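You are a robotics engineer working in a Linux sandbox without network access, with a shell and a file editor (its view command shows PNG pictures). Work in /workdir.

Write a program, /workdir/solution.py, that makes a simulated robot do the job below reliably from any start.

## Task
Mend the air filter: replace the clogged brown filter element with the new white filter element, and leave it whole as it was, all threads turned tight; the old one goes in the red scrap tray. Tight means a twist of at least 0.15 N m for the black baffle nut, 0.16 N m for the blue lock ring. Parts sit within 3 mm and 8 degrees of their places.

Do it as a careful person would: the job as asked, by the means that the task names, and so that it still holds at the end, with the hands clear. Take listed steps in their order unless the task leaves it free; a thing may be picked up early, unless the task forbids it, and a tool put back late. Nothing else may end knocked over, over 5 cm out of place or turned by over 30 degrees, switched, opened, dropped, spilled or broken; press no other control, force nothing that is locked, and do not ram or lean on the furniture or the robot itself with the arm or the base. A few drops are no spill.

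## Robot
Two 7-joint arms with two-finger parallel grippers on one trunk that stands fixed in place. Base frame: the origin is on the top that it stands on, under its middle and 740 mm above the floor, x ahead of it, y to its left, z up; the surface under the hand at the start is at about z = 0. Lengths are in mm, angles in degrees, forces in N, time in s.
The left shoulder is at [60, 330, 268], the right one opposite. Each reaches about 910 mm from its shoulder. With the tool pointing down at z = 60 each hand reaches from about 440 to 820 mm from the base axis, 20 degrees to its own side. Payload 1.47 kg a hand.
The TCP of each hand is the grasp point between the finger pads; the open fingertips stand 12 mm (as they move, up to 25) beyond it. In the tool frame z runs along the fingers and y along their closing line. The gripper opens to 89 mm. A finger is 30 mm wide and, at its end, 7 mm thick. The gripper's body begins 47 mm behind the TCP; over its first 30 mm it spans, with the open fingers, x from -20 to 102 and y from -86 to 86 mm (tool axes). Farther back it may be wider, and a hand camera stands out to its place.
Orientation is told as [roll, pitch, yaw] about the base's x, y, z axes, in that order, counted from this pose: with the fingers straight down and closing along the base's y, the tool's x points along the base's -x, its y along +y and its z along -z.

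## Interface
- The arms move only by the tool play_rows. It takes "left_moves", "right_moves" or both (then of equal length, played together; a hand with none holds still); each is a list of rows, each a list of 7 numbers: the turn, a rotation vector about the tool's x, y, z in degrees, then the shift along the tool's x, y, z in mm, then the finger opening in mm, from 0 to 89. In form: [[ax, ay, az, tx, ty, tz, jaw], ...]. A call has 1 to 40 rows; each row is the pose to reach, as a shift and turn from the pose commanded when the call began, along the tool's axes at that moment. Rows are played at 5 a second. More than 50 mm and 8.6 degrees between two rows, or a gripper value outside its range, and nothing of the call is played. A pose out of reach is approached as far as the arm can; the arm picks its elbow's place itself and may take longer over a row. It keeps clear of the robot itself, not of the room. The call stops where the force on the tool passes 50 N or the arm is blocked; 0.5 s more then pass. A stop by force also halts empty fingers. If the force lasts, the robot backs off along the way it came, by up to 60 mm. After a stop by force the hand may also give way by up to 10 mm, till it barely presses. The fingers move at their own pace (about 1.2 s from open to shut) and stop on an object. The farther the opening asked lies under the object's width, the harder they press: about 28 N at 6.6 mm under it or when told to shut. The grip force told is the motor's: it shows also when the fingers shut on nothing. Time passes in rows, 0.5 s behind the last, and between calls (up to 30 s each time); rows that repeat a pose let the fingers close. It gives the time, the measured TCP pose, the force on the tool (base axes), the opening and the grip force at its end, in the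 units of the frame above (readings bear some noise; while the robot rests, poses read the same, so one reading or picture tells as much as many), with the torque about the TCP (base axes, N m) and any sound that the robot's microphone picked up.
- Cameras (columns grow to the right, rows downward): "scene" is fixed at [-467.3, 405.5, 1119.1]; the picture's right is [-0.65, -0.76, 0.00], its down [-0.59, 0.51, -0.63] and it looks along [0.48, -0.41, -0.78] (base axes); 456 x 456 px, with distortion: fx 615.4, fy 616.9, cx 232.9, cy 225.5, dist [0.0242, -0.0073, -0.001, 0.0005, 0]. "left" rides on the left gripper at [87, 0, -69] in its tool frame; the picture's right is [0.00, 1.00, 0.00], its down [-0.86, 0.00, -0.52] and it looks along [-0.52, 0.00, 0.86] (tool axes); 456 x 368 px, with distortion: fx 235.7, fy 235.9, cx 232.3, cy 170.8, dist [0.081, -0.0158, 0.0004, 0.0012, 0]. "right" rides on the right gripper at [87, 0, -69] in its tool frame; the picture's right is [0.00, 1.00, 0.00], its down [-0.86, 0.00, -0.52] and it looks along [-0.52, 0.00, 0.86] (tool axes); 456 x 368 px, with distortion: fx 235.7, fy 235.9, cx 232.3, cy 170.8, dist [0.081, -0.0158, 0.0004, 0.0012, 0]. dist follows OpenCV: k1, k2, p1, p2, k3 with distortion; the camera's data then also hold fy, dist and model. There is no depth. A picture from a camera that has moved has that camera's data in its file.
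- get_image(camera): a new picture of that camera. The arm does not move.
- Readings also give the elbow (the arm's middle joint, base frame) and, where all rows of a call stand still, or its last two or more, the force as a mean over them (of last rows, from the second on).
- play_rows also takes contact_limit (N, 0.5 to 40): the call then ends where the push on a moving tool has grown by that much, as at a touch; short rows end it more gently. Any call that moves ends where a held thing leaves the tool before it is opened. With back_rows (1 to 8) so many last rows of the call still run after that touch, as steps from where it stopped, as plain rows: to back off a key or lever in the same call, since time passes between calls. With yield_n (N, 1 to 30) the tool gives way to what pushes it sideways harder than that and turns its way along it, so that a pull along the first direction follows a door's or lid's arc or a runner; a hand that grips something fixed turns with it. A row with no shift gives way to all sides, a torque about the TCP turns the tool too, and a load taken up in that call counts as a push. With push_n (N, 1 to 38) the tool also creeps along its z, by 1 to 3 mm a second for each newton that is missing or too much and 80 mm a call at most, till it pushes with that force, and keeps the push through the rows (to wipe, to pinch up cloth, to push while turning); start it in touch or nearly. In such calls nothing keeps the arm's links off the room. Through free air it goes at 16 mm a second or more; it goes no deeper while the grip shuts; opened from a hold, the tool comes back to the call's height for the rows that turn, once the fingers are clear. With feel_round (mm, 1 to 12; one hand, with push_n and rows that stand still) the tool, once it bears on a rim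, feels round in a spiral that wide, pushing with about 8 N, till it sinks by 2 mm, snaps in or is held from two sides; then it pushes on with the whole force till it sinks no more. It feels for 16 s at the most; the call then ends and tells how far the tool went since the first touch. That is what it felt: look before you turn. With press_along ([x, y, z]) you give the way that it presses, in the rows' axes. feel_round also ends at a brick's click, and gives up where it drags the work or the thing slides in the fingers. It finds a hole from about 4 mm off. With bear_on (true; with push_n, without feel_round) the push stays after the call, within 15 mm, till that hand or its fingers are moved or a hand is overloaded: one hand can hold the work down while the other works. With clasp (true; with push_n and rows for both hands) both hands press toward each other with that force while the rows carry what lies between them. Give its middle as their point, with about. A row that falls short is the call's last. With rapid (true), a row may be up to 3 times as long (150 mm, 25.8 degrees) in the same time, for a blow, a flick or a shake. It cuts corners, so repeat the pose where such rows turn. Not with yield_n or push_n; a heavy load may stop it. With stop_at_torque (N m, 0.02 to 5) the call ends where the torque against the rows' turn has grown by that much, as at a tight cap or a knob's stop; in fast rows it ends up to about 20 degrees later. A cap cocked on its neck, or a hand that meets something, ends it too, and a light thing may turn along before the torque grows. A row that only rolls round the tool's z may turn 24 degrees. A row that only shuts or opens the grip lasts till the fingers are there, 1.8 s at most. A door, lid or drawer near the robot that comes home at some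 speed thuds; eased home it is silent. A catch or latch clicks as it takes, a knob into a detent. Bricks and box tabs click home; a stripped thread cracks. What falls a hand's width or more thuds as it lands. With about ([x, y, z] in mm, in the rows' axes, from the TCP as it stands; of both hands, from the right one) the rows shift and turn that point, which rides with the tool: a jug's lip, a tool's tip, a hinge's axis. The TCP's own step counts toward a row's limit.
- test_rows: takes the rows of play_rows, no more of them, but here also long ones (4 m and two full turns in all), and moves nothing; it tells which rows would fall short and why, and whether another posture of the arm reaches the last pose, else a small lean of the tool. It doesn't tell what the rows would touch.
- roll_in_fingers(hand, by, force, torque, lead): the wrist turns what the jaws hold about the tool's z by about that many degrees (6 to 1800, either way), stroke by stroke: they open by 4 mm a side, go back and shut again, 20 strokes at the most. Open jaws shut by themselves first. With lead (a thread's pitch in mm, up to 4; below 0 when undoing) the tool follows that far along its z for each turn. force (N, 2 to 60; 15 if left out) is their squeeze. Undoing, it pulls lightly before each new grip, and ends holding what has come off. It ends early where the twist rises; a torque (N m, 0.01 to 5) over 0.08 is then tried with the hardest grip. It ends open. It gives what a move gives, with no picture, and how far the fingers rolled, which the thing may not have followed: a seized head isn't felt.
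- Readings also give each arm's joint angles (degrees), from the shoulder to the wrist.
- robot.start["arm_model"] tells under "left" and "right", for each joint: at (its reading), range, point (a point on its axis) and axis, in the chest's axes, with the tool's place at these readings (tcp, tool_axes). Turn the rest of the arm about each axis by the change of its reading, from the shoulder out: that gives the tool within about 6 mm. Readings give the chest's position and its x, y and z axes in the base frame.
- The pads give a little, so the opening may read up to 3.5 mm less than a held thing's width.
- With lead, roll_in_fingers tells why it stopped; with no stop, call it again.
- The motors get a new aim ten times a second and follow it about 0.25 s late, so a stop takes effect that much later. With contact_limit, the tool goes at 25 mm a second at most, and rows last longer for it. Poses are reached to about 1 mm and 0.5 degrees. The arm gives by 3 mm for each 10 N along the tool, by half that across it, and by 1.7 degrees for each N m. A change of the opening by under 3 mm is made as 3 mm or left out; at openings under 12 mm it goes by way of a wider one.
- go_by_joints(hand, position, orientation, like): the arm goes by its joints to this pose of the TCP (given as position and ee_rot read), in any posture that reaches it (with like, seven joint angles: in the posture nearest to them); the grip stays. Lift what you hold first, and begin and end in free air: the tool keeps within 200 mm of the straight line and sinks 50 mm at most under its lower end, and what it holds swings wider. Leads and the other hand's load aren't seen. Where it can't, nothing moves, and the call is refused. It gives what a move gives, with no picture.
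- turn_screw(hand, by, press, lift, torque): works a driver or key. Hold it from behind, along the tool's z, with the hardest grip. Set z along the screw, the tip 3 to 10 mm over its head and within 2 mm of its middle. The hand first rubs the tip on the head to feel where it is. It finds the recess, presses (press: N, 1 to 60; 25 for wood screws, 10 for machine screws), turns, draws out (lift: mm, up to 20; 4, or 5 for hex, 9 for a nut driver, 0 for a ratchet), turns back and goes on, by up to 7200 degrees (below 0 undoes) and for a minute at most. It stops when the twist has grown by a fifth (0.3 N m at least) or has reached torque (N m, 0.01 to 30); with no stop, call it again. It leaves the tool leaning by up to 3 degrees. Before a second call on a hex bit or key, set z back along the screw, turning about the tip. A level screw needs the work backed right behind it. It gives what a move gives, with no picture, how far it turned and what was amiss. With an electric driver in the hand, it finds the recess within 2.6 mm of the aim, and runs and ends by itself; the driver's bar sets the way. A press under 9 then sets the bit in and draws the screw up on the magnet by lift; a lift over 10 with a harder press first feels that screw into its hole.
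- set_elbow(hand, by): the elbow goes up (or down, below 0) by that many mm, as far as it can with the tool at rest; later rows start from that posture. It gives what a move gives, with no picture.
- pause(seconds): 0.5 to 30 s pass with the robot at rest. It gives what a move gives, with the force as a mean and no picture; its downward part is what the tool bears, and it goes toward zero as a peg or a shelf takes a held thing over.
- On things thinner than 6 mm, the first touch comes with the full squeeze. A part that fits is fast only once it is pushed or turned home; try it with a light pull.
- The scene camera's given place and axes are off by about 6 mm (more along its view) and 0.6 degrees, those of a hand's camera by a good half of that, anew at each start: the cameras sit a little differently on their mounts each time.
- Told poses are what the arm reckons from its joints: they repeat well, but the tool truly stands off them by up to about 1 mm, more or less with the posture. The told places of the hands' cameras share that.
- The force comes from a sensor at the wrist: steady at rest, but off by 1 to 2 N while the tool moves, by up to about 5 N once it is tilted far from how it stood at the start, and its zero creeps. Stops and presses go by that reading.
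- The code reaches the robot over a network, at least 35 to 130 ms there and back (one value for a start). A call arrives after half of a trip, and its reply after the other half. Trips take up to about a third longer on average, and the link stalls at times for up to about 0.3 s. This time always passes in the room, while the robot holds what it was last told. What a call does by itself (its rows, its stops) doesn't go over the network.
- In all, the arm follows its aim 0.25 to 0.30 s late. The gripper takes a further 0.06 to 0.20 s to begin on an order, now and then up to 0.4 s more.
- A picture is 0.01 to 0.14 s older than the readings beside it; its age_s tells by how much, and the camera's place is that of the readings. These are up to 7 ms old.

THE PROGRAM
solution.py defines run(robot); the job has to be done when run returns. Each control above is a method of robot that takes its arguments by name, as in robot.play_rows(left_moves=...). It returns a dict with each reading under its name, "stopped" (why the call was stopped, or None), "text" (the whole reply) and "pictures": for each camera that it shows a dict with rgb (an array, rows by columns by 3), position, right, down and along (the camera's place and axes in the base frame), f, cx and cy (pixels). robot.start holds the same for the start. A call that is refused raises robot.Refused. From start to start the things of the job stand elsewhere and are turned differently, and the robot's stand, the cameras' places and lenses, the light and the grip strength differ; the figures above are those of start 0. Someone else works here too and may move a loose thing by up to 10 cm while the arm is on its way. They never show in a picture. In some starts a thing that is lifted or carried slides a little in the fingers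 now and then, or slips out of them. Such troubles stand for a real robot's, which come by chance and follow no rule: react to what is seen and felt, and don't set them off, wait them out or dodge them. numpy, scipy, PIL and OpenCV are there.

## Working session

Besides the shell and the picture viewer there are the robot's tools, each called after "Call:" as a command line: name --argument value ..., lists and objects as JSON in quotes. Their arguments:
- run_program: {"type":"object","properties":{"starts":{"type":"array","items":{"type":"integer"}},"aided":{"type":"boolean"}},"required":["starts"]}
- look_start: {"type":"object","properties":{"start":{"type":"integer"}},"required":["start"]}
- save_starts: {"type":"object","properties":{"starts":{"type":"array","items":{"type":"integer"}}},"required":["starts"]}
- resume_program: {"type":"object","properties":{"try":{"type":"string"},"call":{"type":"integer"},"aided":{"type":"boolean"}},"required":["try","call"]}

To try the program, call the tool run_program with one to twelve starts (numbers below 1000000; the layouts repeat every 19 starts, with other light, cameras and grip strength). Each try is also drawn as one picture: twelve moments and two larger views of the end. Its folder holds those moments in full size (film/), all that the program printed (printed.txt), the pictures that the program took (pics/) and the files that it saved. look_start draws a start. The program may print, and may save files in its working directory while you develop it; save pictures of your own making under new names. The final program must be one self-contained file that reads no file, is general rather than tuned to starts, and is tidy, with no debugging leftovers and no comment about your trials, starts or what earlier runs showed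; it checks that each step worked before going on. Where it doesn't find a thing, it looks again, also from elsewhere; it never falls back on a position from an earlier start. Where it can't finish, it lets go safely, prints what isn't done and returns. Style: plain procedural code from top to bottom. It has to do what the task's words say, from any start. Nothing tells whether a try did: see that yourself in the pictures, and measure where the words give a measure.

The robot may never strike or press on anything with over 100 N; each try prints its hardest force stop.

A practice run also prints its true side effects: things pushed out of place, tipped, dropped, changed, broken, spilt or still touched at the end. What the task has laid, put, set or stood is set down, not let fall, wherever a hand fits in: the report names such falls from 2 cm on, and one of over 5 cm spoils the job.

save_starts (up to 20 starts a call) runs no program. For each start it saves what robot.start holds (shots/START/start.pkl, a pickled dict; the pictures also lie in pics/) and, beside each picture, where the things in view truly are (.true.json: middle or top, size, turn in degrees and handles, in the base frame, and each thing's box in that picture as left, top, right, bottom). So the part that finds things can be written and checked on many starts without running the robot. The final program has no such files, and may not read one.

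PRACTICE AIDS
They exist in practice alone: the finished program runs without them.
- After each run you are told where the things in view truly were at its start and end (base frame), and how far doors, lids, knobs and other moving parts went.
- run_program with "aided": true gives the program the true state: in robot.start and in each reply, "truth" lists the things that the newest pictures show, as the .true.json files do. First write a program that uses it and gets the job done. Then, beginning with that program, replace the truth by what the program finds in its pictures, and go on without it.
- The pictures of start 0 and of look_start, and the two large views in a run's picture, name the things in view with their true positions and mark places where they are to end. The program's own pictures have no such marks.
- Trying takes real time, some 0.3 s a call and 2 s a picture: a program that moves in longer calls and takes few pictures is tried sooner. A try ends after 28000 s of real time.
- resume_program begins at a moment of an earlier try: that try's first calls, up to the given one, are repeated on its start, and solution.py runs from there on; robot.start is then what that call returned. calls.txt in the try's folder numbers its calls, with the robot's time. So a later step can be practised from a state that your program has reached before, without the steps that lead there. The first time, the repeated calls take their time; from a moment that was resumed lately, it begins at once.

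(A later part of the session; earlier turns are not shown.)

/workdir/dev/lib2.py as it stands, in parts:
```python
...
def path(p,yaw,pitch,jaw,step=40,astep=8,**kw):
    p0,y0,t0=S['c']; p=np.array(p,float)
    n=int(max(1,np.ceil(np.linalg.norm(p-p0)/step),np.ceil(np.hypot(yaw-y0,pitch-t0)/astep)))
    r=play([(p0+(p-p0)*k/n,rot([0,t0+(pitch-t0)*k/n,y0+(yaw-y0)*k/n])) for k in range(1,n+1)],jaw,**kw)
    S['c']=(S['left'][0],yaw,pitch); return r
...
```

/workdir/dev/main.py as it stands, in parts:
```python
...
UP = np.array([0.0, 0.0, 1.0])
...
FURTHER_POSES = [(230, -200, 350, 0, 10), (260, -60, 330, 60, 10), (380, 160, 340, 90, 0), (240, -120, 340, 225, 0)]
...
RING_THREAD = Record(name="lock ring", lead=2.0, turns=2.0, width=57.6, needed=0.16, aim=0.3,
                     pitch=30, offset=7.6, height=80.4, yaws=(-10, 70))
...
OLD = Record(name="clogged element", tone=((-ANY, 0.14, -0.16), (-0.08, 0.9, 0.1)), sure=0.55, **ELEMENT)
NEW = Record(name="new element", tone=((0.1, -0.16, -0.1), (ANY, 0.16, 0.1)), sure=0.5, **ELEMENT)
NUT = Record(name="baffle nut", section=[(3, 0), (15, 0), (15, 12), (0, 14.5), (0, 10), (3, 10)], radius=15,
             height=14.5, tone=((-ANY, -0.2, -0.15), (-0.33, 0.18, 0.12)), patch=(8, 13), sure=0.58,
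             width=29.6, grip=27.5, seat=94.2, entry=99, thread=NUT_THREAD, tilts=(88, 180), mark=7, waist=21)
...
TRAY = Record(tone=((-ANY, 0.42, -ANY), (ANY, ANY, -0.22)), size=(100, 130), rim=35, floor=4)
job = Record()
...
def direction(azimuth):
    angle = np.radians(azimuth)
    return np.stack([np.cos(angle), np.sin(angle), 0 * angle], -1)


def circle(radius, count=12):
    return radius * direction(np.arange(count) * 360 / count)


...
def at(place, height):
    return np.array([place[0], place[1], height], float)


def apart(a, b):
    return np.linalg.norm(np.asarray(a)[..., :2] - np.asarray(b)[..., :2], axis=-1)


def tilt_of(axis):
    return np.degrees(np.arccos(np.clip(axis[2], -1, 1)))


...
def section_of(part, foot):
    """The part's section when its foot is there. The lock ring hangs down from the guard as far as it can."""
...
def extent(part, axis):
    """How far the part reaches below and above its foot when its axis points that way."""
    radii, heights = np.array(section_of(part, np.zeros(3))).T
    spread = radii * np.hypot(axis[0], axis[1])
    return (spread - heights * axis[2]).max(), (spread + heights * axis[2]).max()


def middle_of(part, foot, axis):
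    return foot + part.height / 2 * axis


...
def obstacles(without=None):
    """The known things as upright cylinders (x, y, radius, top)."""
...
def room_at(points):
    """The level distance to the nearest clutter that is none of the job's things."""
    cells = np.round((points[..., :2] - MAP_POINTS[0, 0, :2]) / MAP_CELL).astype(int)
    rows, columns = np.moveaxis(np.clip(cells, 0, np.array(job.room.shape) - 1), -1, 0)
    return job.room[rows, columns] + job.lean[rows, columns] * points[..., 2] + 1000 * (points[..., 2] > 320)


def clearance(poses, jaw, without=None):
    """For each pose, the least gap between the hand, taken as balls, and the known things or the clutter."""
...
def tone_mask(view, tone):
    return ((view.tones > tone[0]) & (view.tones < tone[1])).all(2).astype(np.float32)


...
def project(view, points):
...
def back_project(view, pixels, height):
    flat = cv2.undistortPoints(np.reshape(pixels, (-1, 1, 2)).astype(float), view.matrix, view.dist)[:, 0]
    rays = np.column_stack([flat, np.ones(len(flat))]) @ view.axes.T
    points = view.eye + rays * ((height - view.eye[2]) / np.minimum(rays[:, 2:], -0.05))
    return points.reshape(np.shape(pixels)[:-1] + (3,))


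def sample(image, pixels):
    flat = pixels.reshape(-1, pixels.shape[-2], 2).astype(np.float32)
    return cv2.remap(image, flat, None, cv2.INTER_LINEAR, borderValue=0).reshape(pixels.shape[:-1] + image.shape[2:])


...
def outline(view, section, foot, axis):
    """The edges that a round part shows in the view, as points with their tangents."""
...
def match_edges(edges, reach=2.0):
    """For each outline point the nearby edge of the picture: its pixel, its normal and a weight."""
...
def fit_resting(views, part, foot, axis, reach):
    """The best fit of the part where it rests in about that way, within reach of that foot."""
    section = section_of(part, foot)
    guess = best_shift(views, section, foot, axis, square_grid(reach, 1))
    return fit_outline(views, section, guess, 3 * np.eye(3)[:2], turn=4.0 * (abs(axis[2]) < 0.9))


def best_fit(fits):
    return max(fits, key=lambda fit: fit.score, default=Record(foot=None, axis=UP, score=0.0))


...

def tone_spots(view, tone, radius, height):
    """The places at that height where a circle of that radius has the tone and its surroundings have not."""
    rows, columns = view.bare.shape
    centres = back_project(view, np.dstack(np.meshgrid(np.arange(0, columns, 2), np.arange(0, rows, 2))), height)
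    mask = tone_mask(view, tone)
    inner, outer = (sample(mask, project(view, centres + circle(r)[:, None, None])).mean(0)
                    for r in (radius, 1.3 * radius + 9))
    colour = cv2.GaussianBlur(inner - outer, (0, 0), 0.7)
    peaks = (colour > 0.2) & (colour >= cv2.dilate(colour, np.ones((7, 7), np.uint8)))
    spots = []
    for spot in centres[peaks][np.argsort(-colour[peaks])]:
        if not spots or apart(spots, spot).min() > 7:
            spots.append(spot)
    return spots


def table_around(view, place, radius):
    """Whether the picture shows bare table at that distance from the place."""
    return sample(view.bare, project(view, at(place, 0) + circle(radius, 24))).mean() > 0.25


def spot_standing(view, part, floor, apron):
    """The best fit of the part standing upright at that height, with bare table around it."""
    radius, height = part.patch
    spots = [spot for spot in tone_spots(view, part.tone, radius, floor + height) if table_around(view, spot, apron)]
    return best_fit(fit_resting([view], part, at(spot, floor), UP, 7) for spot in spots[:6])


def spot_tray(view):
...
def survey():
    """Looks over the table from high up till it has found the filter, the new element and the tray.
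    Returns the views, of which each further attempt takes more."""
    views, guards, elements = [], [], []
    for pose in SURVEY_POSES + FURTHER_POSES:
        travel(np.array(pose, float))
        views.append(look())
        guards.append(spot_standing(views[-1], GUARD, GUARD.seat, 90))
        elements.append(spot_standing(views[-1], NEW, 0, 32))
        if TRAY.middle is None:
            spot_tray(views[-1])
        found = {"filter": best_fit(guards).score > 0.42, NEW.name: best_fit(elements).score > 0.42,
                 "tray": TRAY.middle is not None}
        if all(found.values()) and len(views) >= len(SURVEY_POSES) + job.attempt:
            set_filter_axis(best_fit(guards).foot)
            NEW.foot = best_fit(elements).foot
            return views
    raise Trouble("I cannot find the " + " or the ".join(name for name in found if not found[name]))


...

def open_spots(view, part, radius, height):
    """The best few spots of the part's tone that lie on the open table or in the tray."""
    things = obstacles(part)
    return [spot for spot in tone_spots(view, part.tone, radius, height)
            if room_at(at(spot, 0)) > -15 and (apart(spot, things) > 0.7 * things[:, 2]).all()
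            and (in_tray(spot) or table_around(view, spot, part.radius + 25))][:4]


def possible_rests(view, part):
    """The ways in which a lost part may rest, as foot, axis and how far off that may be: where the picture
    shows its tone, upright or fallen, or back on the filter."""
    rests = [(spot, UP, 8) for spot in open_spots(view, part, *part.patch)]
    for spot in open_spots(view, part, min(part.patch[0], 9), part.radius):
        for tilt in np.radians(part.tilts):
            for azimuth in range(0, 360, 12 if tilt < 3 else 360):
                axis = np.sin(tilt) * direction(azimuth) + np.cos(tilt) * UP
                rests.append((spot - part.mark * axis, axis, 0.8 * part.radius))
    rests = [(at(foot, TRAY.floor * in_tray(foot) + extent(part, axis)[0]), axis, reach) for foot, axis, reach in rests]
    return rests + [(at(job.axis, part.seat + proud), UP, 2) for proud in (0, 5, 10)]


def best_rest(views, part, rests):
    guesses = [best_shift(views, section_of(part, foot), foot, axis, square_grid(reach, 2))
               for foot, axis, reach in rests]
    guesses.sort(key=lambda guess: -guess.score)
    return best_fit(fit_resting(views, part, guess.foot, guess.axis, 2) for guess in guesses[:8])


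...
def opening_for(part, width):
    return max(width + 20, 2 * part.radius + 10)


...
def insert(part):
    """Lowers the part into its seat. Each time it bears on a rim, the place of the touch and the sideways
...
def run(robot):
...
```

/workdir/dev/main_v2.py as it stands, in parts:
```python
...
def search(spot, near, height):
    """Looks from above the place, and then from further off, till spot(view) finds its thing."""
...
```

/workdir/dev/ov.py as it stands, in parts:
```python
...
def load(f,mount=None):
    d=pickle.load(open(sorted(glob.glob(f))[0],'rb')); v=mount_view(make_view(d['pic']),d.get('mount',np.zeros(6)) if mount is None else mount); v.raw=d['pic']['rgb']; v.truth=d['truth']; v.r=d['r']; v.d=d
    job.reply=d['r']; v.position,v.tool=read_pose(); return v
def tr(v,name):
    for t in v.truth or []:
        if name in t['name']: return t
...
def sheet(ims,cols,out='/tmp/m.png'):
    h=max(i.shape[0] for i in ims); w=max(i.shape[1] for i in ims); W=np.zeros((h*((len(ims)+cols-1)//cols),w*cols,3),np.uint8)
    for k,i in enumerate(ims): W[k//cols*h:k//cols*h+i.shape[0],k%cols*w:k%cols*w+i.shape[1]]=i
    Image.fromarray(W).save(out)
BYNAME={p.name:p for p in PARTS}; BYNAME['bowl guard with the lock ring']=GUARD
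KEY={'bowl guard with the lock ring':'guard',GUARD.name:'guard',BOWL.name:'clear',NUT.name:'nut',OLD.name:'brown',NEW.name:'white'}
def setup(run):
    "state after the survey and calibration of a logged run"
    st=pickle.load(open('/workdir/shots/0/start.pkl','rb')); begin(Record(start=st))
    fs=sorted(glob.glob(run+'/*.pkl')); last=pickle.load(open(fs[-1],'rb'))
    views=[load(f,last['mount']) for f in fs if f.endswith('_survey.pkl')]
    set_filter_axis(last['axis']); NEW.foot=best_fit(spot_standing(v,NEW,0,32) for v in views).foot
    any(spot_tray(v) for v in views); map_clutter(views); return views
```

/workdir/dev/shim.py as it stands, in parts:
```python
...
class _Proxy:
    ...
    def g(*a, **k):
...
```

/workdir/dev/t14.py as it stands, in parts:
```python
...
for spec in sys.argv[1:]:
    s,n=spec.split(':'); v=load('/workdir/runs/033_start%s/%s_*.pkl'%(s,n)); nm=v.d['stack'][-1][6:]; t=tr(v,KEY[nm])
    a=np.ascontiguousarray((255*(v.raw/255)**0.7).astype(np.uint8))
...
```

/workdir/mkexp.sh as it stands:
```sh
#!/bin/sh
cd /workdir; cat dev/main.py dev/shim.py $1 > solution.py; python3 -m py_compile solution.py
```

```bash
cd /workdir && python3 - <<'E'
s=open('dev/main.py').read()
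a='''        found = {"filter": best_fit(guards).score > 0.42, NEW.name: best_fit(elements).score > 0.42,
'''
b='''        sure = 0.42 if pose is FURTHER_POSES[-1] else 0.55
        found = {"filter": best_fit(guards).score > sure, NEW.name: best_fit(elements).score > sure,
'''
assert a in s; open('dev/main.py','w').write(s.replace(a,b))
E
cat > dev/t17.py <<'E'
import sys,time; sys.path.insert(0,'/workdir/dev')
from ov import *
from multiprocessing import Pool
def one(run):
    cv2.setNumThreads(1); setup(run); RING_THREAD.undone=800; out=[]
    fs=sorted(glob.glob(run+'/*drop*.pkl'))
    for i,f in enumerate(fs):
        if 'dropA' not in f: continue
        v=load(f); nm=v.d['stack'][-1][6:]; part=BYNAME[nm]; part.foot=None
        close=[load(g) for g in fs[i+1:i+3] if 'dropB' in g]
        t=(close and tr(close[0],KEY[nm])) or tr(v,KEY[nm]); t0=time.time()
        rests=possible_rests(v,part); g=best_rest([v],part,rests); dt=time.time()-t0
        def desc(g):
            if not t: return '%.2f ?'%g.score
            tt=t['tilt'] if part not in (OLD,NEW) else min(t['tilt'],180-t['tilt'])
            err=np.linalg.norm(middle_of(part,g.foot,g.axis)-t['centre'])
            return '%s %.2f err %5.1f tilt %3d'%('ok ' if err<6 and abs(tilt_of(g.axis)-tt)<15 else 'BAD',g.score,err,tilt_of(g.axis))
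        s='%-6s %3s:%s tilt %4s z %4s n %3d t %.1f | %s'%(KEY[nm],run.split('start')[1],f.split('/')[-1][:3],t and t['tilt'],t and t['centre'][2],len(rests),dt,desc(g))
        if close:
            h=best_rest(close,part,rests); s+=' | '+desc(h)
            others=[r for r in rests if abs(r[1]@h.axis)<0.7 or (r[1]@h.axis<0 and part not in (OLD,NEW)) or apart(r[0],h.foot)>50]
            s+=' other %.2f dyaw %d'%(best_rest(close,part,others).score,abs(close[0].r['left_ee_rot'][2]-close[-1].r['left_ee_rot'][2])%360)
        out.append(s)
        if t: part.foot=at(t['centre'],0)
    return out
if __name__=='__main__':
    with Pool(2) as P: R=sum(P.map(one,sorted(glob.glob('/workdir/runs/033_start*'))),[])
    for r in sorted(R): print(r)
E
time python3 dev/t17.py
```

```text
brown    0:023 tilt   90 z 12.0 n 127 t 0.6 | ok  0.82 err   0.6 tilt  90 | ok  0.79 err   0.8 tilt  90 other 0.37 dyaw 195
brown    1:023 tilt   26 z 27.0 n 127 t 0.5 | BAD 0.59 err  24.7 tilt  90 | BAD 0.42 err  15.6 tilt  90 other 0.41 dyaw 179
brown    2:023 tilt   90 z 15.0 n 127 t 0.5 | BAD 0.56 err 529.6 tilt  90 | BAD 0.00 err 493.6 tilt   0 other 0.00 dyaw 30
brown    4:023 tilt   90 z 12.0 n 127 t 0.6 | ok  0.86 err   0.3 tilt  90 | ok  0.77 err   0.3 tilt  90 other 0.53 dyaw 30
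brown    6:023 tilt   85 z 58.0 n 127 t 0.5 | BAD 0.33 err 269.2 tilt   0 | BAD 0.37 err 314.1 tilt  90 other 0.28 dyaw 30
brown    7:023 tilt  180 z 18.0 n 127 t 0.6 | ok  0.83 err   1.8 tilt   0 | ok  0.86 err   0.8 tilt   0 other 0.51 dyaw 29
brown    9:023 tilt   90 z 12.0 n 127 t 0.5 | ok  0.76 err   1.9 tilt  90 | ok  0.77 err   0.7 tilt  90 other 0.43 dyaw 29
brown   10:023 tilt    0 z 33.0 n 127 t 0.6 | BAD 0.51 err 303.7 tilt  90 | BAD 0.34 err 293.5 tilt  90 other 0.26 dyaw 30
brown   11:023 tilt   90 z 12.0 n  65 t 0.4 | ok  0.80 err   0.8 tilt  90 | ok  0.81 err   0.8 tilt  90 other 0.51 dyaw 29
brown   13:023 tilt   90 z 12.0 n 127 t 0.5 | ok  0.79 err   0.4 tilt  90 | ok  0.75 err   0.8 tilt  90 other 0.61 dyaw 225
brown   14:023 tilt   90 z 12.0 n  96 t 0.5 | ok  0.77 err   0.5 tilt  90 | ok  0.76 err   0.4 tilt  90 other 0.44 dyaw 29
brown   17:023 tilt    0 z 18.0 n 127 t 0.5 | ok  0.89 err   1.2 tilt   0 | ok  0.88 err   0.8 tilt   0 other 0.52 dyaw 29
clear    0:015 tilt   92 z 20.0 n 127 t 1.5 | ok  0.54 err   0.9 tilt  92 | ok  0.53 err   0.8 tilt  92 other 0.30 dyaw 330
clear    1:015 tilt   92 z 20.0 n  97 t 1.1 | BAD 0.44 err 290.5 tilt   0 | ok  0.49 err   0.6 tilt  92 other 0.37 dyaw 30
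clear    2:015 tilt   89 z 22.0 n   5 t 0.2 | BAD 0.42 err 225.2 tilt   0 | BAD 0.35 err 221.2 tilt   0 other 0.19 dyaw 225
clear    4:015 tilt   92 z 20.0 n 127 t 1.3 | ok  0.50 err   1.1 tilt  92 | ok  0.50 err   0.9 tilt  92 other 0.32 dyaw 29
clear    6:015 tilt   92 z 20.0 n 127 t 1.4 | BAD 0.36 err 123.2 tilt   0 | BAD 0.28 err 121.4 tilt   0 other 0.00 dyaw 30
clear    7:015 tilt  100 z 23.0 n 127 t 1.5 | BAD 0.52 err 487.2 tilt  92 | BAD 0.36 err 104.5 tilt   0 other 0.34 dyaw 165
clear    9:015 tilt   92 z 20.0 n 127 t 1.4 | ok  0.50 err   3.6 tilt  92 | ok  0.53 err   1.9 tilt  92 other 0.33 dyaw 29
clear   10:015 tilt   92 z 20.0 n 127 t 1.4 | ok  0.49 err   0.3 tilt  92 | ok  0.45 err   0.6 tilt  92 other 0.43 dyaw 300
clear   11:015 tilt   92 z 20.0 n  36 t 0.6 | ok  0.57 err   1.4 tilt  92 | ok  0.49 err   1.4 tilt  92 other 0.33 dyaw 29
clear   13:015 tilt   92 z 20.0 n 127 t 1.4 | ok  0.54 err   0.4 tilt  92 | ok  0.45 err   0.3 tilt  92 other 0.24 dyaw 150
clear   14:015 tilt   91 z 20.0 n  66 t 0.8 | BAD 0.44 err 347.4 tilt   0 | ok  0.48 err   1.4 tilt  92 other 0.35 dyaw 29
clear   17:015 tilt   92 z 20.0 n  37 t 0.5 | ok  0.42 err   4.1 tilt  92 | BAD 0.41 err 111.2 tilt   0 other 0.40 dyaw 30
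guard    0:011 tilt    0 z 29.0 n  66 t 1.6 | ok  0.73 err   0.8 tilt   0 | ok  0.75 err   0.7 tilt   0 other 0.40 dyaw 29
guard    1:011 tilt    0 z 29.0 n 127 t 2.9 | ok  0.72 err   1.0 tilt   0 | ok  0.73 err   0.8 tilt   0 other 0.39 dyaw 29
guard    2:011 tilt    0 z 29.0 n 127 t 2.9 | ok  0.71 err   1.2 tilt   0 | ok  0.73 err   0.4 tilt   0 other 0.40 dyaw 329
guard    4:011 tilt    0 z 29.0 n 126 t 2.7 | ok  0.71 err   0.5 tilt   0 | ok  0.75 err   0.4 tilt   0 other 0.38 dyaw 30
guard    6:011 tilt   96 z 25.0 n  95 t 2.3 | ok  0.64 err   2.7 tilt  96 | ok  0.66 err   3.1 tilt  96 other 0.41 dyaw 29
guard    7:011 tilt    0 z 29.0 n 125 t 2.7 | ok  0.71 err   1.3 tilt   0 | ok  0.74 err   1.3 tilt   0 other 0.35 dyaw 225
guard    9:011 tilt   99 z 26.0 n  95 t 2.3 | BAD 0.52 err  19.6 tilt  96 | BAD 0.46 err  20.2 tilt  96 other 0.38 dyaw 329
guard   10:011 tilt    0 z 29.0 n 126 t 2.9 | ok  0.71 err   0.9 tilt   0 | ok  0.76 err   1.2 tilt   0 other 0.41 dyaw 330
guard   11:011 tilt  121 z 34.0 n 124 t 2.7 | BAD 0.56 err  21.0 tilt   0 | BAD 0.45 err 104.7 tilt  96 other 0.39 dyaw 330
guard   13:011 tilt    0 z 29.0 n 125 t 3.0 | ok  0.74 err   1.3 tilt   0 | ok  0.74 err   0.9 tilt   0 other 0.39 dyaw 30
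guard   14:011 tilt    0 z 29.0 n 125 t 2.9 | ok  0.68 err   0.7 tilt   0 | ok  0.70 err   0.7 tilt   0 other 0.37 dyaw 29
guard   17:011 tilt   96 z 25.0 n  65 t 1.6 | ok  0.69 err   2.7 tilt  96 | ok  0.72 err   2.6 tilt  96 other 0.39 dyaw 29
nut      0:019 tilt   87 z 15.0 n 131 t 0.6 | BAD 0.74 err   9.1 tilt   0 | ok  0.71 err   0.8 tilt  88 other 0.68 dyaw 29
nut      1:019 tilt    0 z  7.0 n 131 t 0.6 | ok  0.81 err   0.3 tilt   0 | ok  0.82 err   0.6 tilt   0 other 0.69 dyaw 179
nut      2:019 tilt    0 z  7.0 n 131 t 0.5 | ok  0.80 err   0.7 tilt   0 | ok  0.80 err   0.4 tilt   0 other 0.68 dyaw 30
nut      4:019 tilt   17 z 11.0 n 131 t 0.6 | BAD 0.68 err  10.5 tilt  88 | BAD 0.64 err   4.2 tilt   0 other 0.56 dyaw 29
nut      6:019 tilt    0 z  7.0 n 131 t 0.6 | BAD 0.65 err  68.0 tilt  88 | BAD 0.55 err  65.8 tilt  88 other 0.51 dyaw 29
nut      7:019 tilt    0 z  7.0 n 131 t 0.6 | ok  0.77 err   0.8 tilt   0 | ok  0.79 err   0.4 tilt   0 other 0.66 dyaw 30
nut      9:019 tilt  180 z  7.0 n 131 t 0.6 | ok  0.77 err   0.9 tilt 180 | BAD 0.75 err   1.3 tilt   0 other 0.74 dyaw 30
nut     10:019 tilt    0 z  7.0 n 131 t 0.6 | BAD 0.51 err 116.0 tilt   0 | BAD 0.41 err  74.8 tilt  88 other 0.40 dyaw 30
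nut     11:019 tilt    0 z  7.0 n 131 t 0.6 | ok  0.73 err   0.9 tilt   0 | ok  0.74 err   1.0 tilt   0 other 0.62 dyaw 30
nut     13:019 tilt   87 z 15.0 n 131 t 0.6 | BAD 0.65 err 222.0 tilt  88 | BAD 0.46 err 196.3 tilt  88 other 0.45 dyaw 30
nut     14:019 tilt  180 z  7.0 n 131 t 0.6 | ok  0.71 err   1.5 tilt 180 | ok  0.71 err   0.8 tilt 180 other 0.70 dyaw 315
nut     17:019 tilt   87 z 15.0 n 131 t 0.6 | BAD 0.82 err   7.8 tilt   0 | BAD 0.71 err   7.8 tilt   0 other 0.67 dyaw 30
white    0:029 tilt   90 z 12.0 n 127 t 0.5 | ok  0.67 err   0.8 tilt  90 | ok  0.71 err   0.5 tilt  90 other 0.41 dyaw 30
white    1:029 tilt  180 z 18.0 n 127 t 0.5 | ok  0.73 err   1.2 tilt   0 | ok  0.71 err   1.1 tilt   0 other 0.39 dyaw 29
white    2:029 tilt    0 z 18.0 n 127 t 0.5 | ok  0.83 err   0.3 tilt   0 | ok  0.68 err   0.3 tilt   0 other 0.48 dyaw 30
white    4:029 tilt   90 z 12.0 n 127 t 0.5 | BAD 0.46 err 141.9 tilt  90 | BAD 0.30 err 159.8 tilt  90 other 0.29 dyaw 30
white    6:029 tilt    0 z 18.0 n 127 t 0.6 | BAD 0.60 err 228.5 tilt  90 | BAD 0.32 err 214.7 tilt  90 other 0.26 dyaw 30
white    7:029 tilt   90 z 12.0 n 127 t 0.5 | ok  0.57 err   2.1 tilt  90
white    9:029 tilt   70 z 20.0 n 127 t 0.6 | BAD 0.58 err  30.3 tilt  90 | BAD 0.42 err  31.0 tilt  90 other 0.42 dyaw 30
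white   10:029 tilt   90 z 12.0 n 127 t 0.5 | BAD 0.60 err 103.9 tilt  90 | ok  0.57 err   2.0 tilt  90 other 0.34 dyaw 180
white   11:032 tilt   90 z 12.0 n 127 t 0.5 | BAD 0.47 err 469.7 tilt  90 | ok  0.68 err   1.3 tilt  90 other 0.35 dyaw 255
white   13:029 tilt   90 z 12.0 n 127 t 0.5 | BAD 0.57 err 111.1 tilt  90 | BAD 0.54 err 111.0 tilt  90 other 0.48 dyaw 30
white   14:029 tilt   90 z 12.0 n 127 t 0.5 | BAD 0.61 err  69.6 tilt  90 | ok  0.58 err   0.6 tilt  90 other 0.46 dyaw 29
white   17:029 tilt   90 z 12.0 n 127 t 0.5 | ok  0.71 err   1.7 tilt  90
real	2m25.900s
user	4m31.139s
sys	0m5.660s
```

```bash
cd /workdir && cat > dev/t18.py <<'E'
import sys; sys.path.insert(0,'/workdir/dev')
from ov import *
ims=[]
for spec in sys.argv[1:]:
    s,n=spec.split(':'); run='/workdir/runs/033_start%s'%s; setup(run); v=load(run+'/%s_*.pkl'%n); nm=v.d['stack'][-1][6:]; t=tr(v,KEY[nm]); part=BYNAME[nm]; part.foot=None
    a=np.ascontiguousarray((255*(v.raw/255)**0.7).astype(np.uint8)); m=tone_mask(v,part.tone)>0
    b=a.copy(); b[m]=(255,0,255); b[v.bare>0]=b[v.bare>0]*np.array([.7,1,.7])
    if t: cv2.circle(a,tuple(int(x) for x in project(v,np.array(t['centre']))),30,(255,0,0),1)
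    for k,sp in enumerate(open_spots(v,part,min(part.patch[0],9),part.radius)): cv2.putText(a,str(k),tuple(int(x) for x in project(v,sp)),0,0.5,(255,0,0))
    cv2.putText(a,spec+' '+KEY[nm],(5,15),0,0.5,(255,255,0)); ims+=[a,b]
sheet(ims,4)
E
python3 dev/t18.py 4:029 6:029 13:029 11:032 6:015 13:019
```

```text
(no output)
```

View /tmp/m.png

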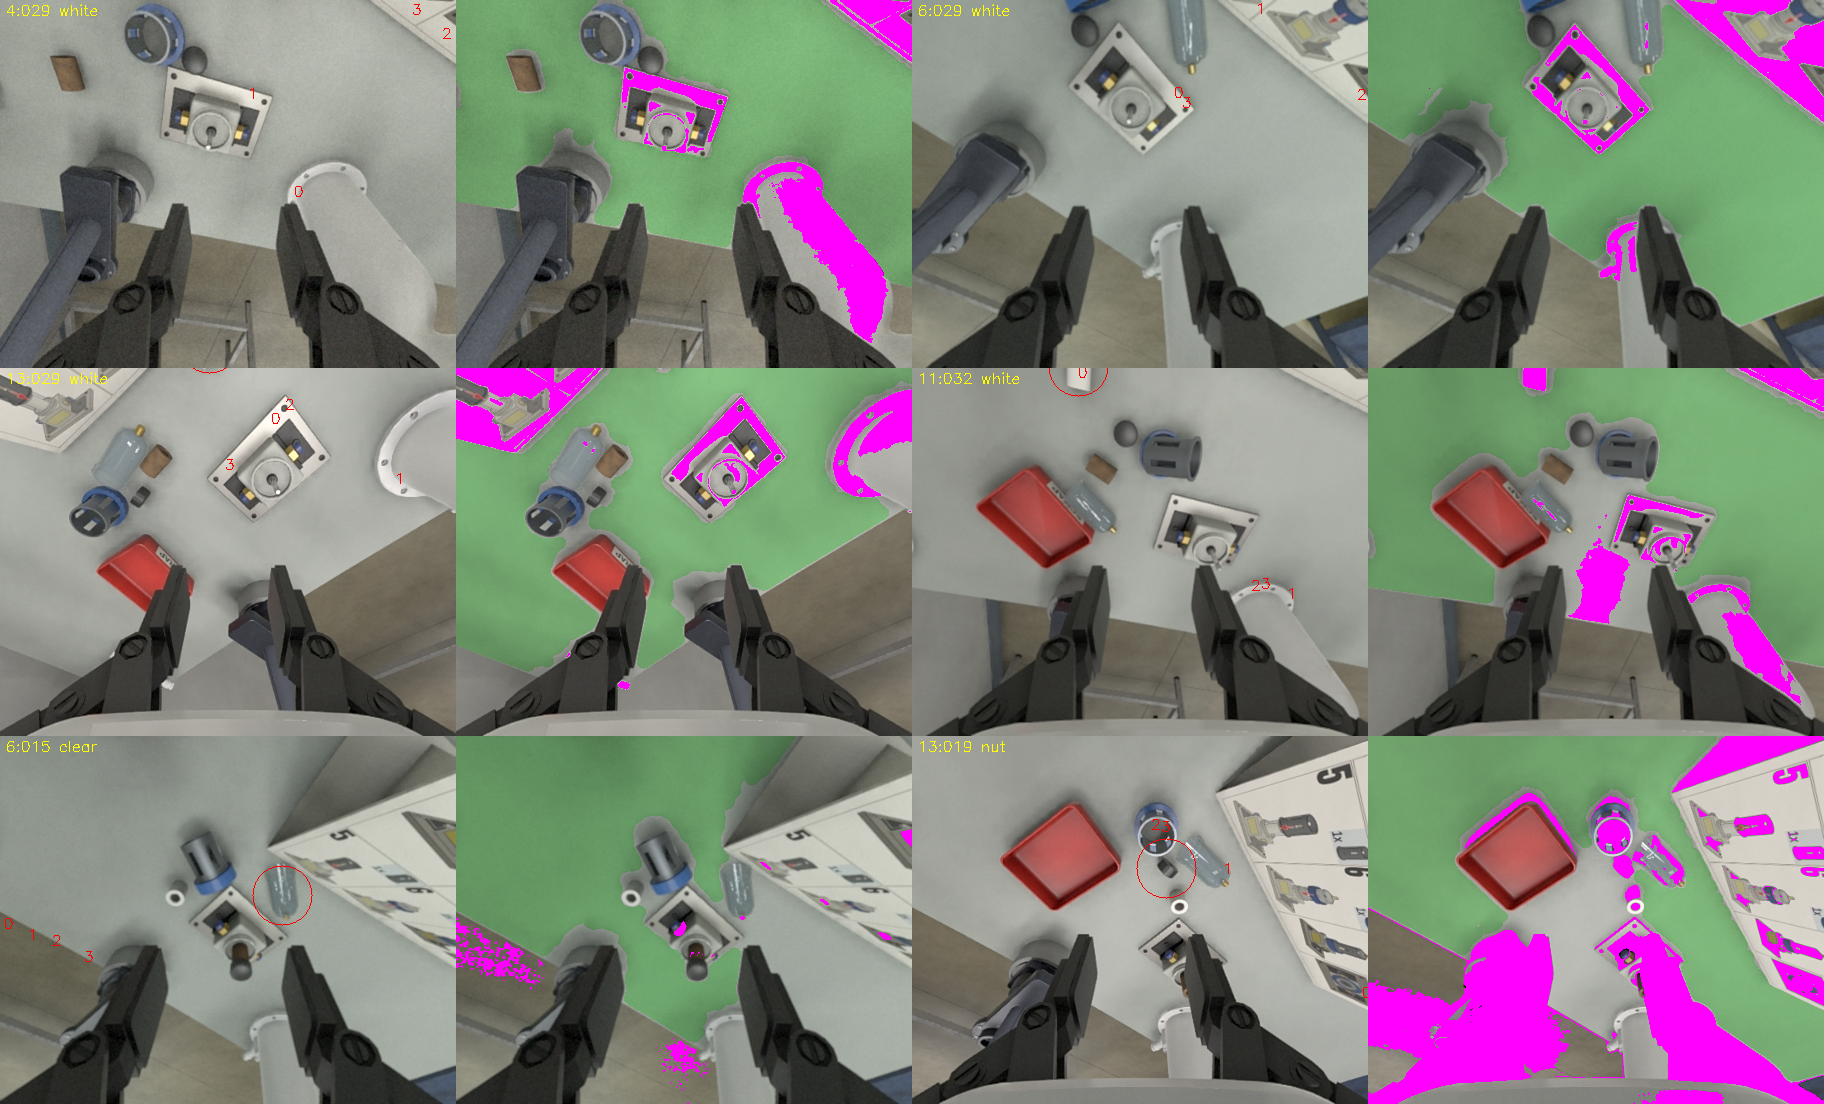

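```bash
cd /workdir && cat > dev/ed.py <<'E'
import re
class Ed:
    def __init__(s,path='/workdir/dev/main.py'): s.path=path; s.s=open(path).read()
    def rep(s,a,b):
        assert s.s.count(a)==1,(a,s.s.count(a)); s.s=s.s.replace(a,b)
    def fn(s,name,new):
        m=re.search(r'^def %s\(.*?(?=^\n\n(def |# ---|class )|\Z)'%name,s.s,re.S|re.M); assert m,name
        new=new.lstrip('\n'); s.s=s.s[:m.start()]+new+s.s[m.end()+(0 if new else 2):]
    def save(s):
        compile(s.s,s.path,'exec'); open(s.path,'w').write(s.s)
        for i,l in enumerate(s.s.split('\n')):
            if len(l)>120: print('long line',i+1,len(l))
E
python3 - <<'E'
import sys; sys.path.insert(0,'/workdir/dev')
from ed import Ed
e=Ed()
e.fn('tone_spots','''
def tone_spots(view, tone, radius, height, apron):
    """The places at that height where a circle of that radius has the tone and its surroundings have not, with
    open ground at the apron's distance. The clearest come first."""
    rows, columns = view.bare.shape
    centres = back_project(view, np.dstack(np.meshgrid(np.arange(0, columns, 2), np.arange(0, rows, 2))), height)

    def share(mask, middles, distance):
        return sample(mask, project(view, middles + circle(distance)[:, None, None])).mean(0)

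    mask = tone_mask(view, tone)
    colour = cv2.GaussianBlur(share(mask, centres, radius) - share(mask, centres, 1.3 * radius + 9), (0, 0), 0.7)
    ground = share(np.maximum(view.bare, tone_mask(view, TRAY.tone)), centres * [1, 1, 0], apron)
    peaks = (colour > 0.2) & (ground > 0.2) & (colour >= cv2.dilate(colour, np.ones((7, 7), np.uint8)))
    spots = []
    for spot in centres[peaks][np.argsort(-(colour * np.sqrt(ground))[peaks])]:
        if not spots or apart(spots, spot).min() > 7:
            spots.append(spot)
    return spots
''')
e.fn('table_around','')
e.fn('spot_standing','''
def spot_standing(view, part, floor, apron):
    """The best fit of the part standing upright at that height."""
    radius, height = part.patch
    spots = tone_spots(view, part.tone, radius, floor + height, apron)
    return best_fit(fit_resting([view], part, at(spot, floor), UP, 7) for spot in spots[:6])
''')
e.fn('open_spots','''
def open_spots(view, part, radius, height):
    """The best few spots of the part's tone that are neither on the clutter nor on a known thing."""
    things = obstacles(part)
    return [spot for spot in tone_spots(view, part.tone, radius, height, part.radius + 25)
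            if spot[0] > 0 and room_at(at(spot, 0)) > -15 and (apart(spot, things) > 0.7 * things[:, 2]).all()][:5]
''')
e.rep('''    return rests + [(at(job.axis, part.seat + proud), UP, 2) for proud in (0, 5, 10)]
''','''    radius, height = part.patch
    if any(apart(spot, job.axis) < 12 for spot in tone_spots(view, part.tone, radius, part.seat + height, 100)):
        rests += [(at(job.axis, part.seat + proud), UP, 2) for proud in (0, 5, 10)]
    return rests
''')
e.save()
E
sed -i 's/if not t: return/if g.foot is None: return "none"\n            if not t: return/; s/            others=\[r for r in rests if abs/            others=[r for r in rests if h.foot is None or abs/' dev/t17.py
python3 dev/t16.py 029 033 | awk '{print}' | cut -c1-100; python3 dev/t17.py | grep -v "| ok .*| ok"
```

```text
029_start12 |  0.64/4    0.77/2    0.19/65   |  0.67/7    0.68/3    0.34/479 
029_start13 |  0.73/2    0.76/2    0.22/67   |  0.67/1    0.73/2    0.71/1   
029_start14 |  0.66/5    0.79/10   0.00/-    |  0.68/6    0.64/7    0.68/7   
029_start15 |  0.69/7    0.61/10   0.00/-    |  0.73/5    0.58/5    0.67/7   
029_start16 |  0.71/2    0.49/45   0.00/-    |  0.61/7    0.67/3    0.69/3   
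029_start17 |  0.68/2    0.59/8    0.00/-    |  0.76/4    0.36/149  0.31/164 
029_start18 |  0.69/3    0.75/5    0.22/69   |  0.66/7    0.73/5    0.71/5   
029_start19 |  0.70/8    0.81/6    0.00/-    |  0.86/7    0.72/7    0.72/5   
029_start20 |  0.75/0    0.82/2    0.24/66   |  0.73/2    0.76/2    0.40/109 
029_start7 |  0.65/4    0.74/2    0.00/-    |  0.70/4    0.29/640  0.28/283 
029_start8 |  0.71/3    0.55/3    0.00/-    |  0.73/3    0.74/4    0.37/202 
029_start9 |  0.72/3    0.44/39   0.00/-    |  0.73/4    0.63/11   0.80/6   
033_start0 |  0.69/3    0.73/6    0.00/-    |  0.88/1    0.74/5    0.73/6   
033_start1 |  0.71/4    0.80/4    0.19/64   |  0.69/4    0.74/4    0.39/111 
033_start10 |  0.72/2    0.81/6    0.00/-    |  0.86/3    0.68/5    0.75/4   
033_start11 |  0.69/4    0.76/8    0.23/70   |  0.47/366  0.65/5    0.71/4   
033_start13 |  0.72/2    0.77/2    0.23/69   |  0.60/4    0.74/2    0.72/2   
033_start14 |  0.68/6    0.78/10   0.00/-    |  0.68/7    0.63/7    0.67/7   
033_start17 |  0.68/2    0.57/8    0.00/-    |  0.75/4    0.36/334  0.30/166 
033_start2 |  0.68/3    0.78/4    0.00/-    |  0.69/1    0.75/2    0.70/1   
033_start4 |  0.73/2    0.81/3    0.00/-    |  0.86/4    0.74/3    0.57/3   
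033_start6 |  0.71/7    0.75/7    0.35/6    |  0.70/7    0.66/7    0.38/87  
033_start7 |  0.64/4    0.75/2    0.00/-    |  0.70/4    0.31/638  0.28/197 
033_start9 |  0.72/4    0.45/38   0.00/-    |  0.73/4    0.62/11   0.79/6   
brown    1:023 tilt   26 z 27.0 n  61 t 0.6 | BAD 0.59 err  24.7 tilt  90 | BAD 0.42 err  15.6 tilt  90 other 0.41 dyaw 179
brown    2:023 tilt   90 z 15.0 n  30 t 0.5 | BAD 0.40 err 206.0 tilt  90 | BAD 0.03 err 200.3 tilt  90 other 0.02 dyaw 30
brown    6:023 tilt   85 z 58.0 n   0 t 0.3 | none | none other 0.00 dyaw 30
brown   10:023 tilt    0 z 33.0 n   0 t 0.3 | none | none other 0.00 dyaw 30
clear    1:015 tilt   92 z 20.0 n  34 t 0.8 | BAD 0.40 err 230.6 tilt   0 | ok  0.49 err   0.6 tilt  92 other 0.36 dyaw 30
clear    2:015 tilt   89 z 22.0 n   2 t 0.3 | BAD 0.42 err 225.2 tilt   0 | BAD 0.35 err 221.2 tilt   0 other 0.00 dyaw 225
clear    4:015 tilt   92 z 20.0 n  65 t 1.1 | BAD 0.53 err 236.8 tilt  92 | ok  0.50 err   0.9 tilt  92 other 0.35 dyaw 29
clear    6:015 tilt   92 z 20.0 n  35 t 0.7 | BAD 0.48 err 102.3 tilt  92 | BAD 0.28 err  99.7 tilt  92 other 0.27 dyaw 30
clear    7:015 tilt  100 z 23.0 n  64 t 1.0 | BAD 0.49 err  68.4 tilt   0 | BAD 0.37 err  66.4 tilt  92 other 0.35 dyaw 165
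clear    9:015 tilt   92 z 20.0 n  65 t 1.2 | BAD 0.51 err 265.0 tilt  92 | ok  0.53 err   1.9 tilt  92 other 0.29 dyaw 29
guard    9:011 tilt   99 z 26.0 n  62 t 1.8 | BAD 0.52 err  19.6 tilt  96 | BAD 0.46 err  20.2 tilt  96 other 0.38 dyaw 329
guard   11:011 tilt  121 z 34.0 n 151 t 3.6 | BAD 0.56 err  21.0 tilt   0 | BAD 0.45 err 104.7 tilt  96 other 0.39 dyaw 330
nut      0:019 tilt   87 z 15.0 n 160 t 0.9 | BAD 0.74 err   9.1 tilt   0 | ok  0.71 err   0.8 tilt  88 other 0.68 dyaw 29
nut      4:019 tilt   17 z 11.0 n 160 t 0.8 | BAD 0.68 err  10.5 tilt  88 | BAD 0.64 err   4.2 tilt   0 other 0.56 dyaw 29
nut      6:019 tilt    0 z  7.0 n 160 t 0.9 | BAD 0.65 err  68.0 tilt  88 | BAD 0.55 err  65.8 tilt  88 other 0.51 dyaw 29
nut      9:019 tilt  180 z  7.0 n 160 t 0.9 | ok  0.77 err   0.9 tilt 180 | BAD 0.75 err   1.3 tilt   0 other 0.74 dyaw 30
nut     10:019 tilt    0 z  7.0 n 163 t 0.9 | BAD 0.56 err 131.7 tilt   0 | BAD 0.47 err 129.5 tilt   0 other 0.41 dyaw 30
nut     13:019 tilt   87 z 15.0 n 163 t 0.9 | BAD 0.65 err 222.0 tilt  88 | BAD 0.46 err  52.1 tilt   0 other 0.45 dyaw 30
nut     17:019 tilt   87 z 15.0 n 160 t 0.9 | BAD 0.82 err   7.8 tilt   0 | BAD 0.71 err   7.8 tilt   0 other 0.67 dyaw 30
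white    4:029 tilt   90 z 12.0 n 155 t 0.8 | BAD 0.46 err 141.9 tilt  90 | BAD 0.24 err 194.5 tilt  90 other 0.22 dyaw 30
white    6:029 tilt    0 z 18.0 n 155 t 0.9 | BAD 0.60 err 228.5 tilt  90 | BAD 0.43 err 223.8 tilt  90 other 0.38 dyaw 30
white    7:029 tilt   90 z 12.0 n 158 t 0.8 | ok  0.57 err   2.1 tilt  90
white    9:029 tilt   70 z 20.0 n 158 t 0.8 | BAD 0.58 err  30.3 tilt  90 | BAD 0.44 err  20.3 tilt  90 other 0.42 dyaw 30
white   10:029 tilt   90 z 12.0 n 155 t 0.8 | BAD 0.60 err 124.5 tilt  90 | ok  0.57 err   2.0 tilt  90 other 0.35 dyaw 180
white   11:032 tilt   90 z 12.0 n 155 t 0.8 | BAD 0.47 err 469.7 tilt  90 | ok  0.68 err   1.3 tilt  90 other 0.35 dyaw 255
white   13:029 tilt   90 z 12.0 n 158 t 0.8 | BAD 0.57 err 111.1 tilt  90 | BAD 0.54 err 111.0 tilt  90 other 0.48 dyaw 30
white   14:029 tilt   90 z 12.0 n 155 t 0.8 | BAD 0.61 err  69.6 tilt  90 | ok  0.58 err   0.6 tilt  90 other 0.46 dyaw 29
white   17:029 tilt   90 z 12.0 n 155 t 0.8 | ok  0.71 err   1.7 tilt  90
```

```bash
cd /workdir && python3 - <<'E'
import sys; sys.path.insert(0,'/workdir/dev')
from ed import Ed
e=Ed()
e.rep('''def obstacles(without=None):
    """The known things as upright cylinders (x, y, radius, top)."""''','''def obstacles(without=None):
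    """The known things, but for one, as upright cylinders (x, y, radius, top)."""''')
e.rep("if TRAY.middle is not None and without is not OLD:","if TRAY.middle is not None and without is not TRAY:")
e.rep('''    things = obstacles(part)
    return [spot''','''    things = obstacles(without=TRAY)
    return [spot''')
e.rep("(apart(spot, things) > 0.7 * things[:, 2]).all()][:5]","(apart(spot, things) > things[:, 2]).all()][:5]")
e.rep("gaps = clearance(poses, opening_for(part, job.held.width), part)\n        best","gaps = clearance(poses, opening_for(part, job.held.width), without=TRAY)\n        best")
e.save()
E
cat > dev/t19.py <<'E'
import sys,time; sys.path.insert(0,'/workdir/dev')
from ov import *
def sharp(views,part,fit,w):
    r=[]
    for v in views:
        e=outline(v,section_of(part,fit.foot),fit.foot,fit.axis); px,n,wt=match_edges(e,2.0)
        r.append((wt*np.exp(-(((project(v,e.points)-px)*n).sum(1)/w)**2)).mean())
    return np.mean(r)
for run in sorted(glob.glob('/workdir/runs/033_start*')):
    fs=sorted(glob.glob(run+'/02[01]_dropB.pkl')); close=[load(f) for f in fs]; t=tr(close[0],'nut')
    if not t or run.split('start')[1] in ('10','6','4'): continue
    c=np.array(t['centre']); s='%3s tilt %3d'%(run.split('start')[1],t['tilt'])
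    for tilt in (0,88,180):
        rests=[]
        for az in range(0,360 if tilt==88 else 1,12):
            axis=np.sin(np.radians(tilt))*direction(az)+np.cos(np.radians(tilt))*UP
            rests.append((at(c-7*axis,extent(NUT,axis)[0]),axis,10))
        f=best_rest(close,NUT,rests); s+=' | %3d: %.2f %.2f %.2f'%(tilt,f.score,sharp(close,NUT,f,1.0),sharp(close,NUT,f,.6))
    print(s)
E
python3 dev/t19.py
```

```text
  0 tilt  87 |   0: 0.68 0.35 0.24 |  88: 0.71 0.55 0.42 | 180: 0.59 0.32 0.24
  1 tilt   0 |   0: 0.82 0.67 0.59 |  88: 0.54 0.22 0.14 | 180: 0.69 0.46 0.34
 11 tilt   0 |   0: 0.74 0.61 0.56 |  88: 0.49 0.22 0.15 | 180: 0.62 0.46 0.39
 13 tilt  87 |   0: 0.48 0.18 0.11 |  88: 0.64 0.48 0.36 | 180: 0.43 0.19 0.11
 14 tilt 180 |   0: 0.70 0.55 0.47 |  88: 0.39 0.20 0.14 | 180: 0.71 0.57 0.49
 17 tilt  87 |   0: 0.70 0.32 0.22 |  88: 0.67 0.58 0.50 | 180: 0.64 0.31 0.21
  2 tilt   0 |   0: 0.80 0.66 0.59 |  88: 0.51 0.23 0.15 | 180: 0.68 0.48 0.37
  7 tilt   0 |   0: 0.79 0.61 0.50 |  88: 0.52 0.22 0.15 | 180: 0.66 0.45 0.33
  9 tilt 180 |   0: 0.75 0.59 0.51 |  88: 0.43 0.26 0.18 | 180: 0.74 0.58 0.50
```

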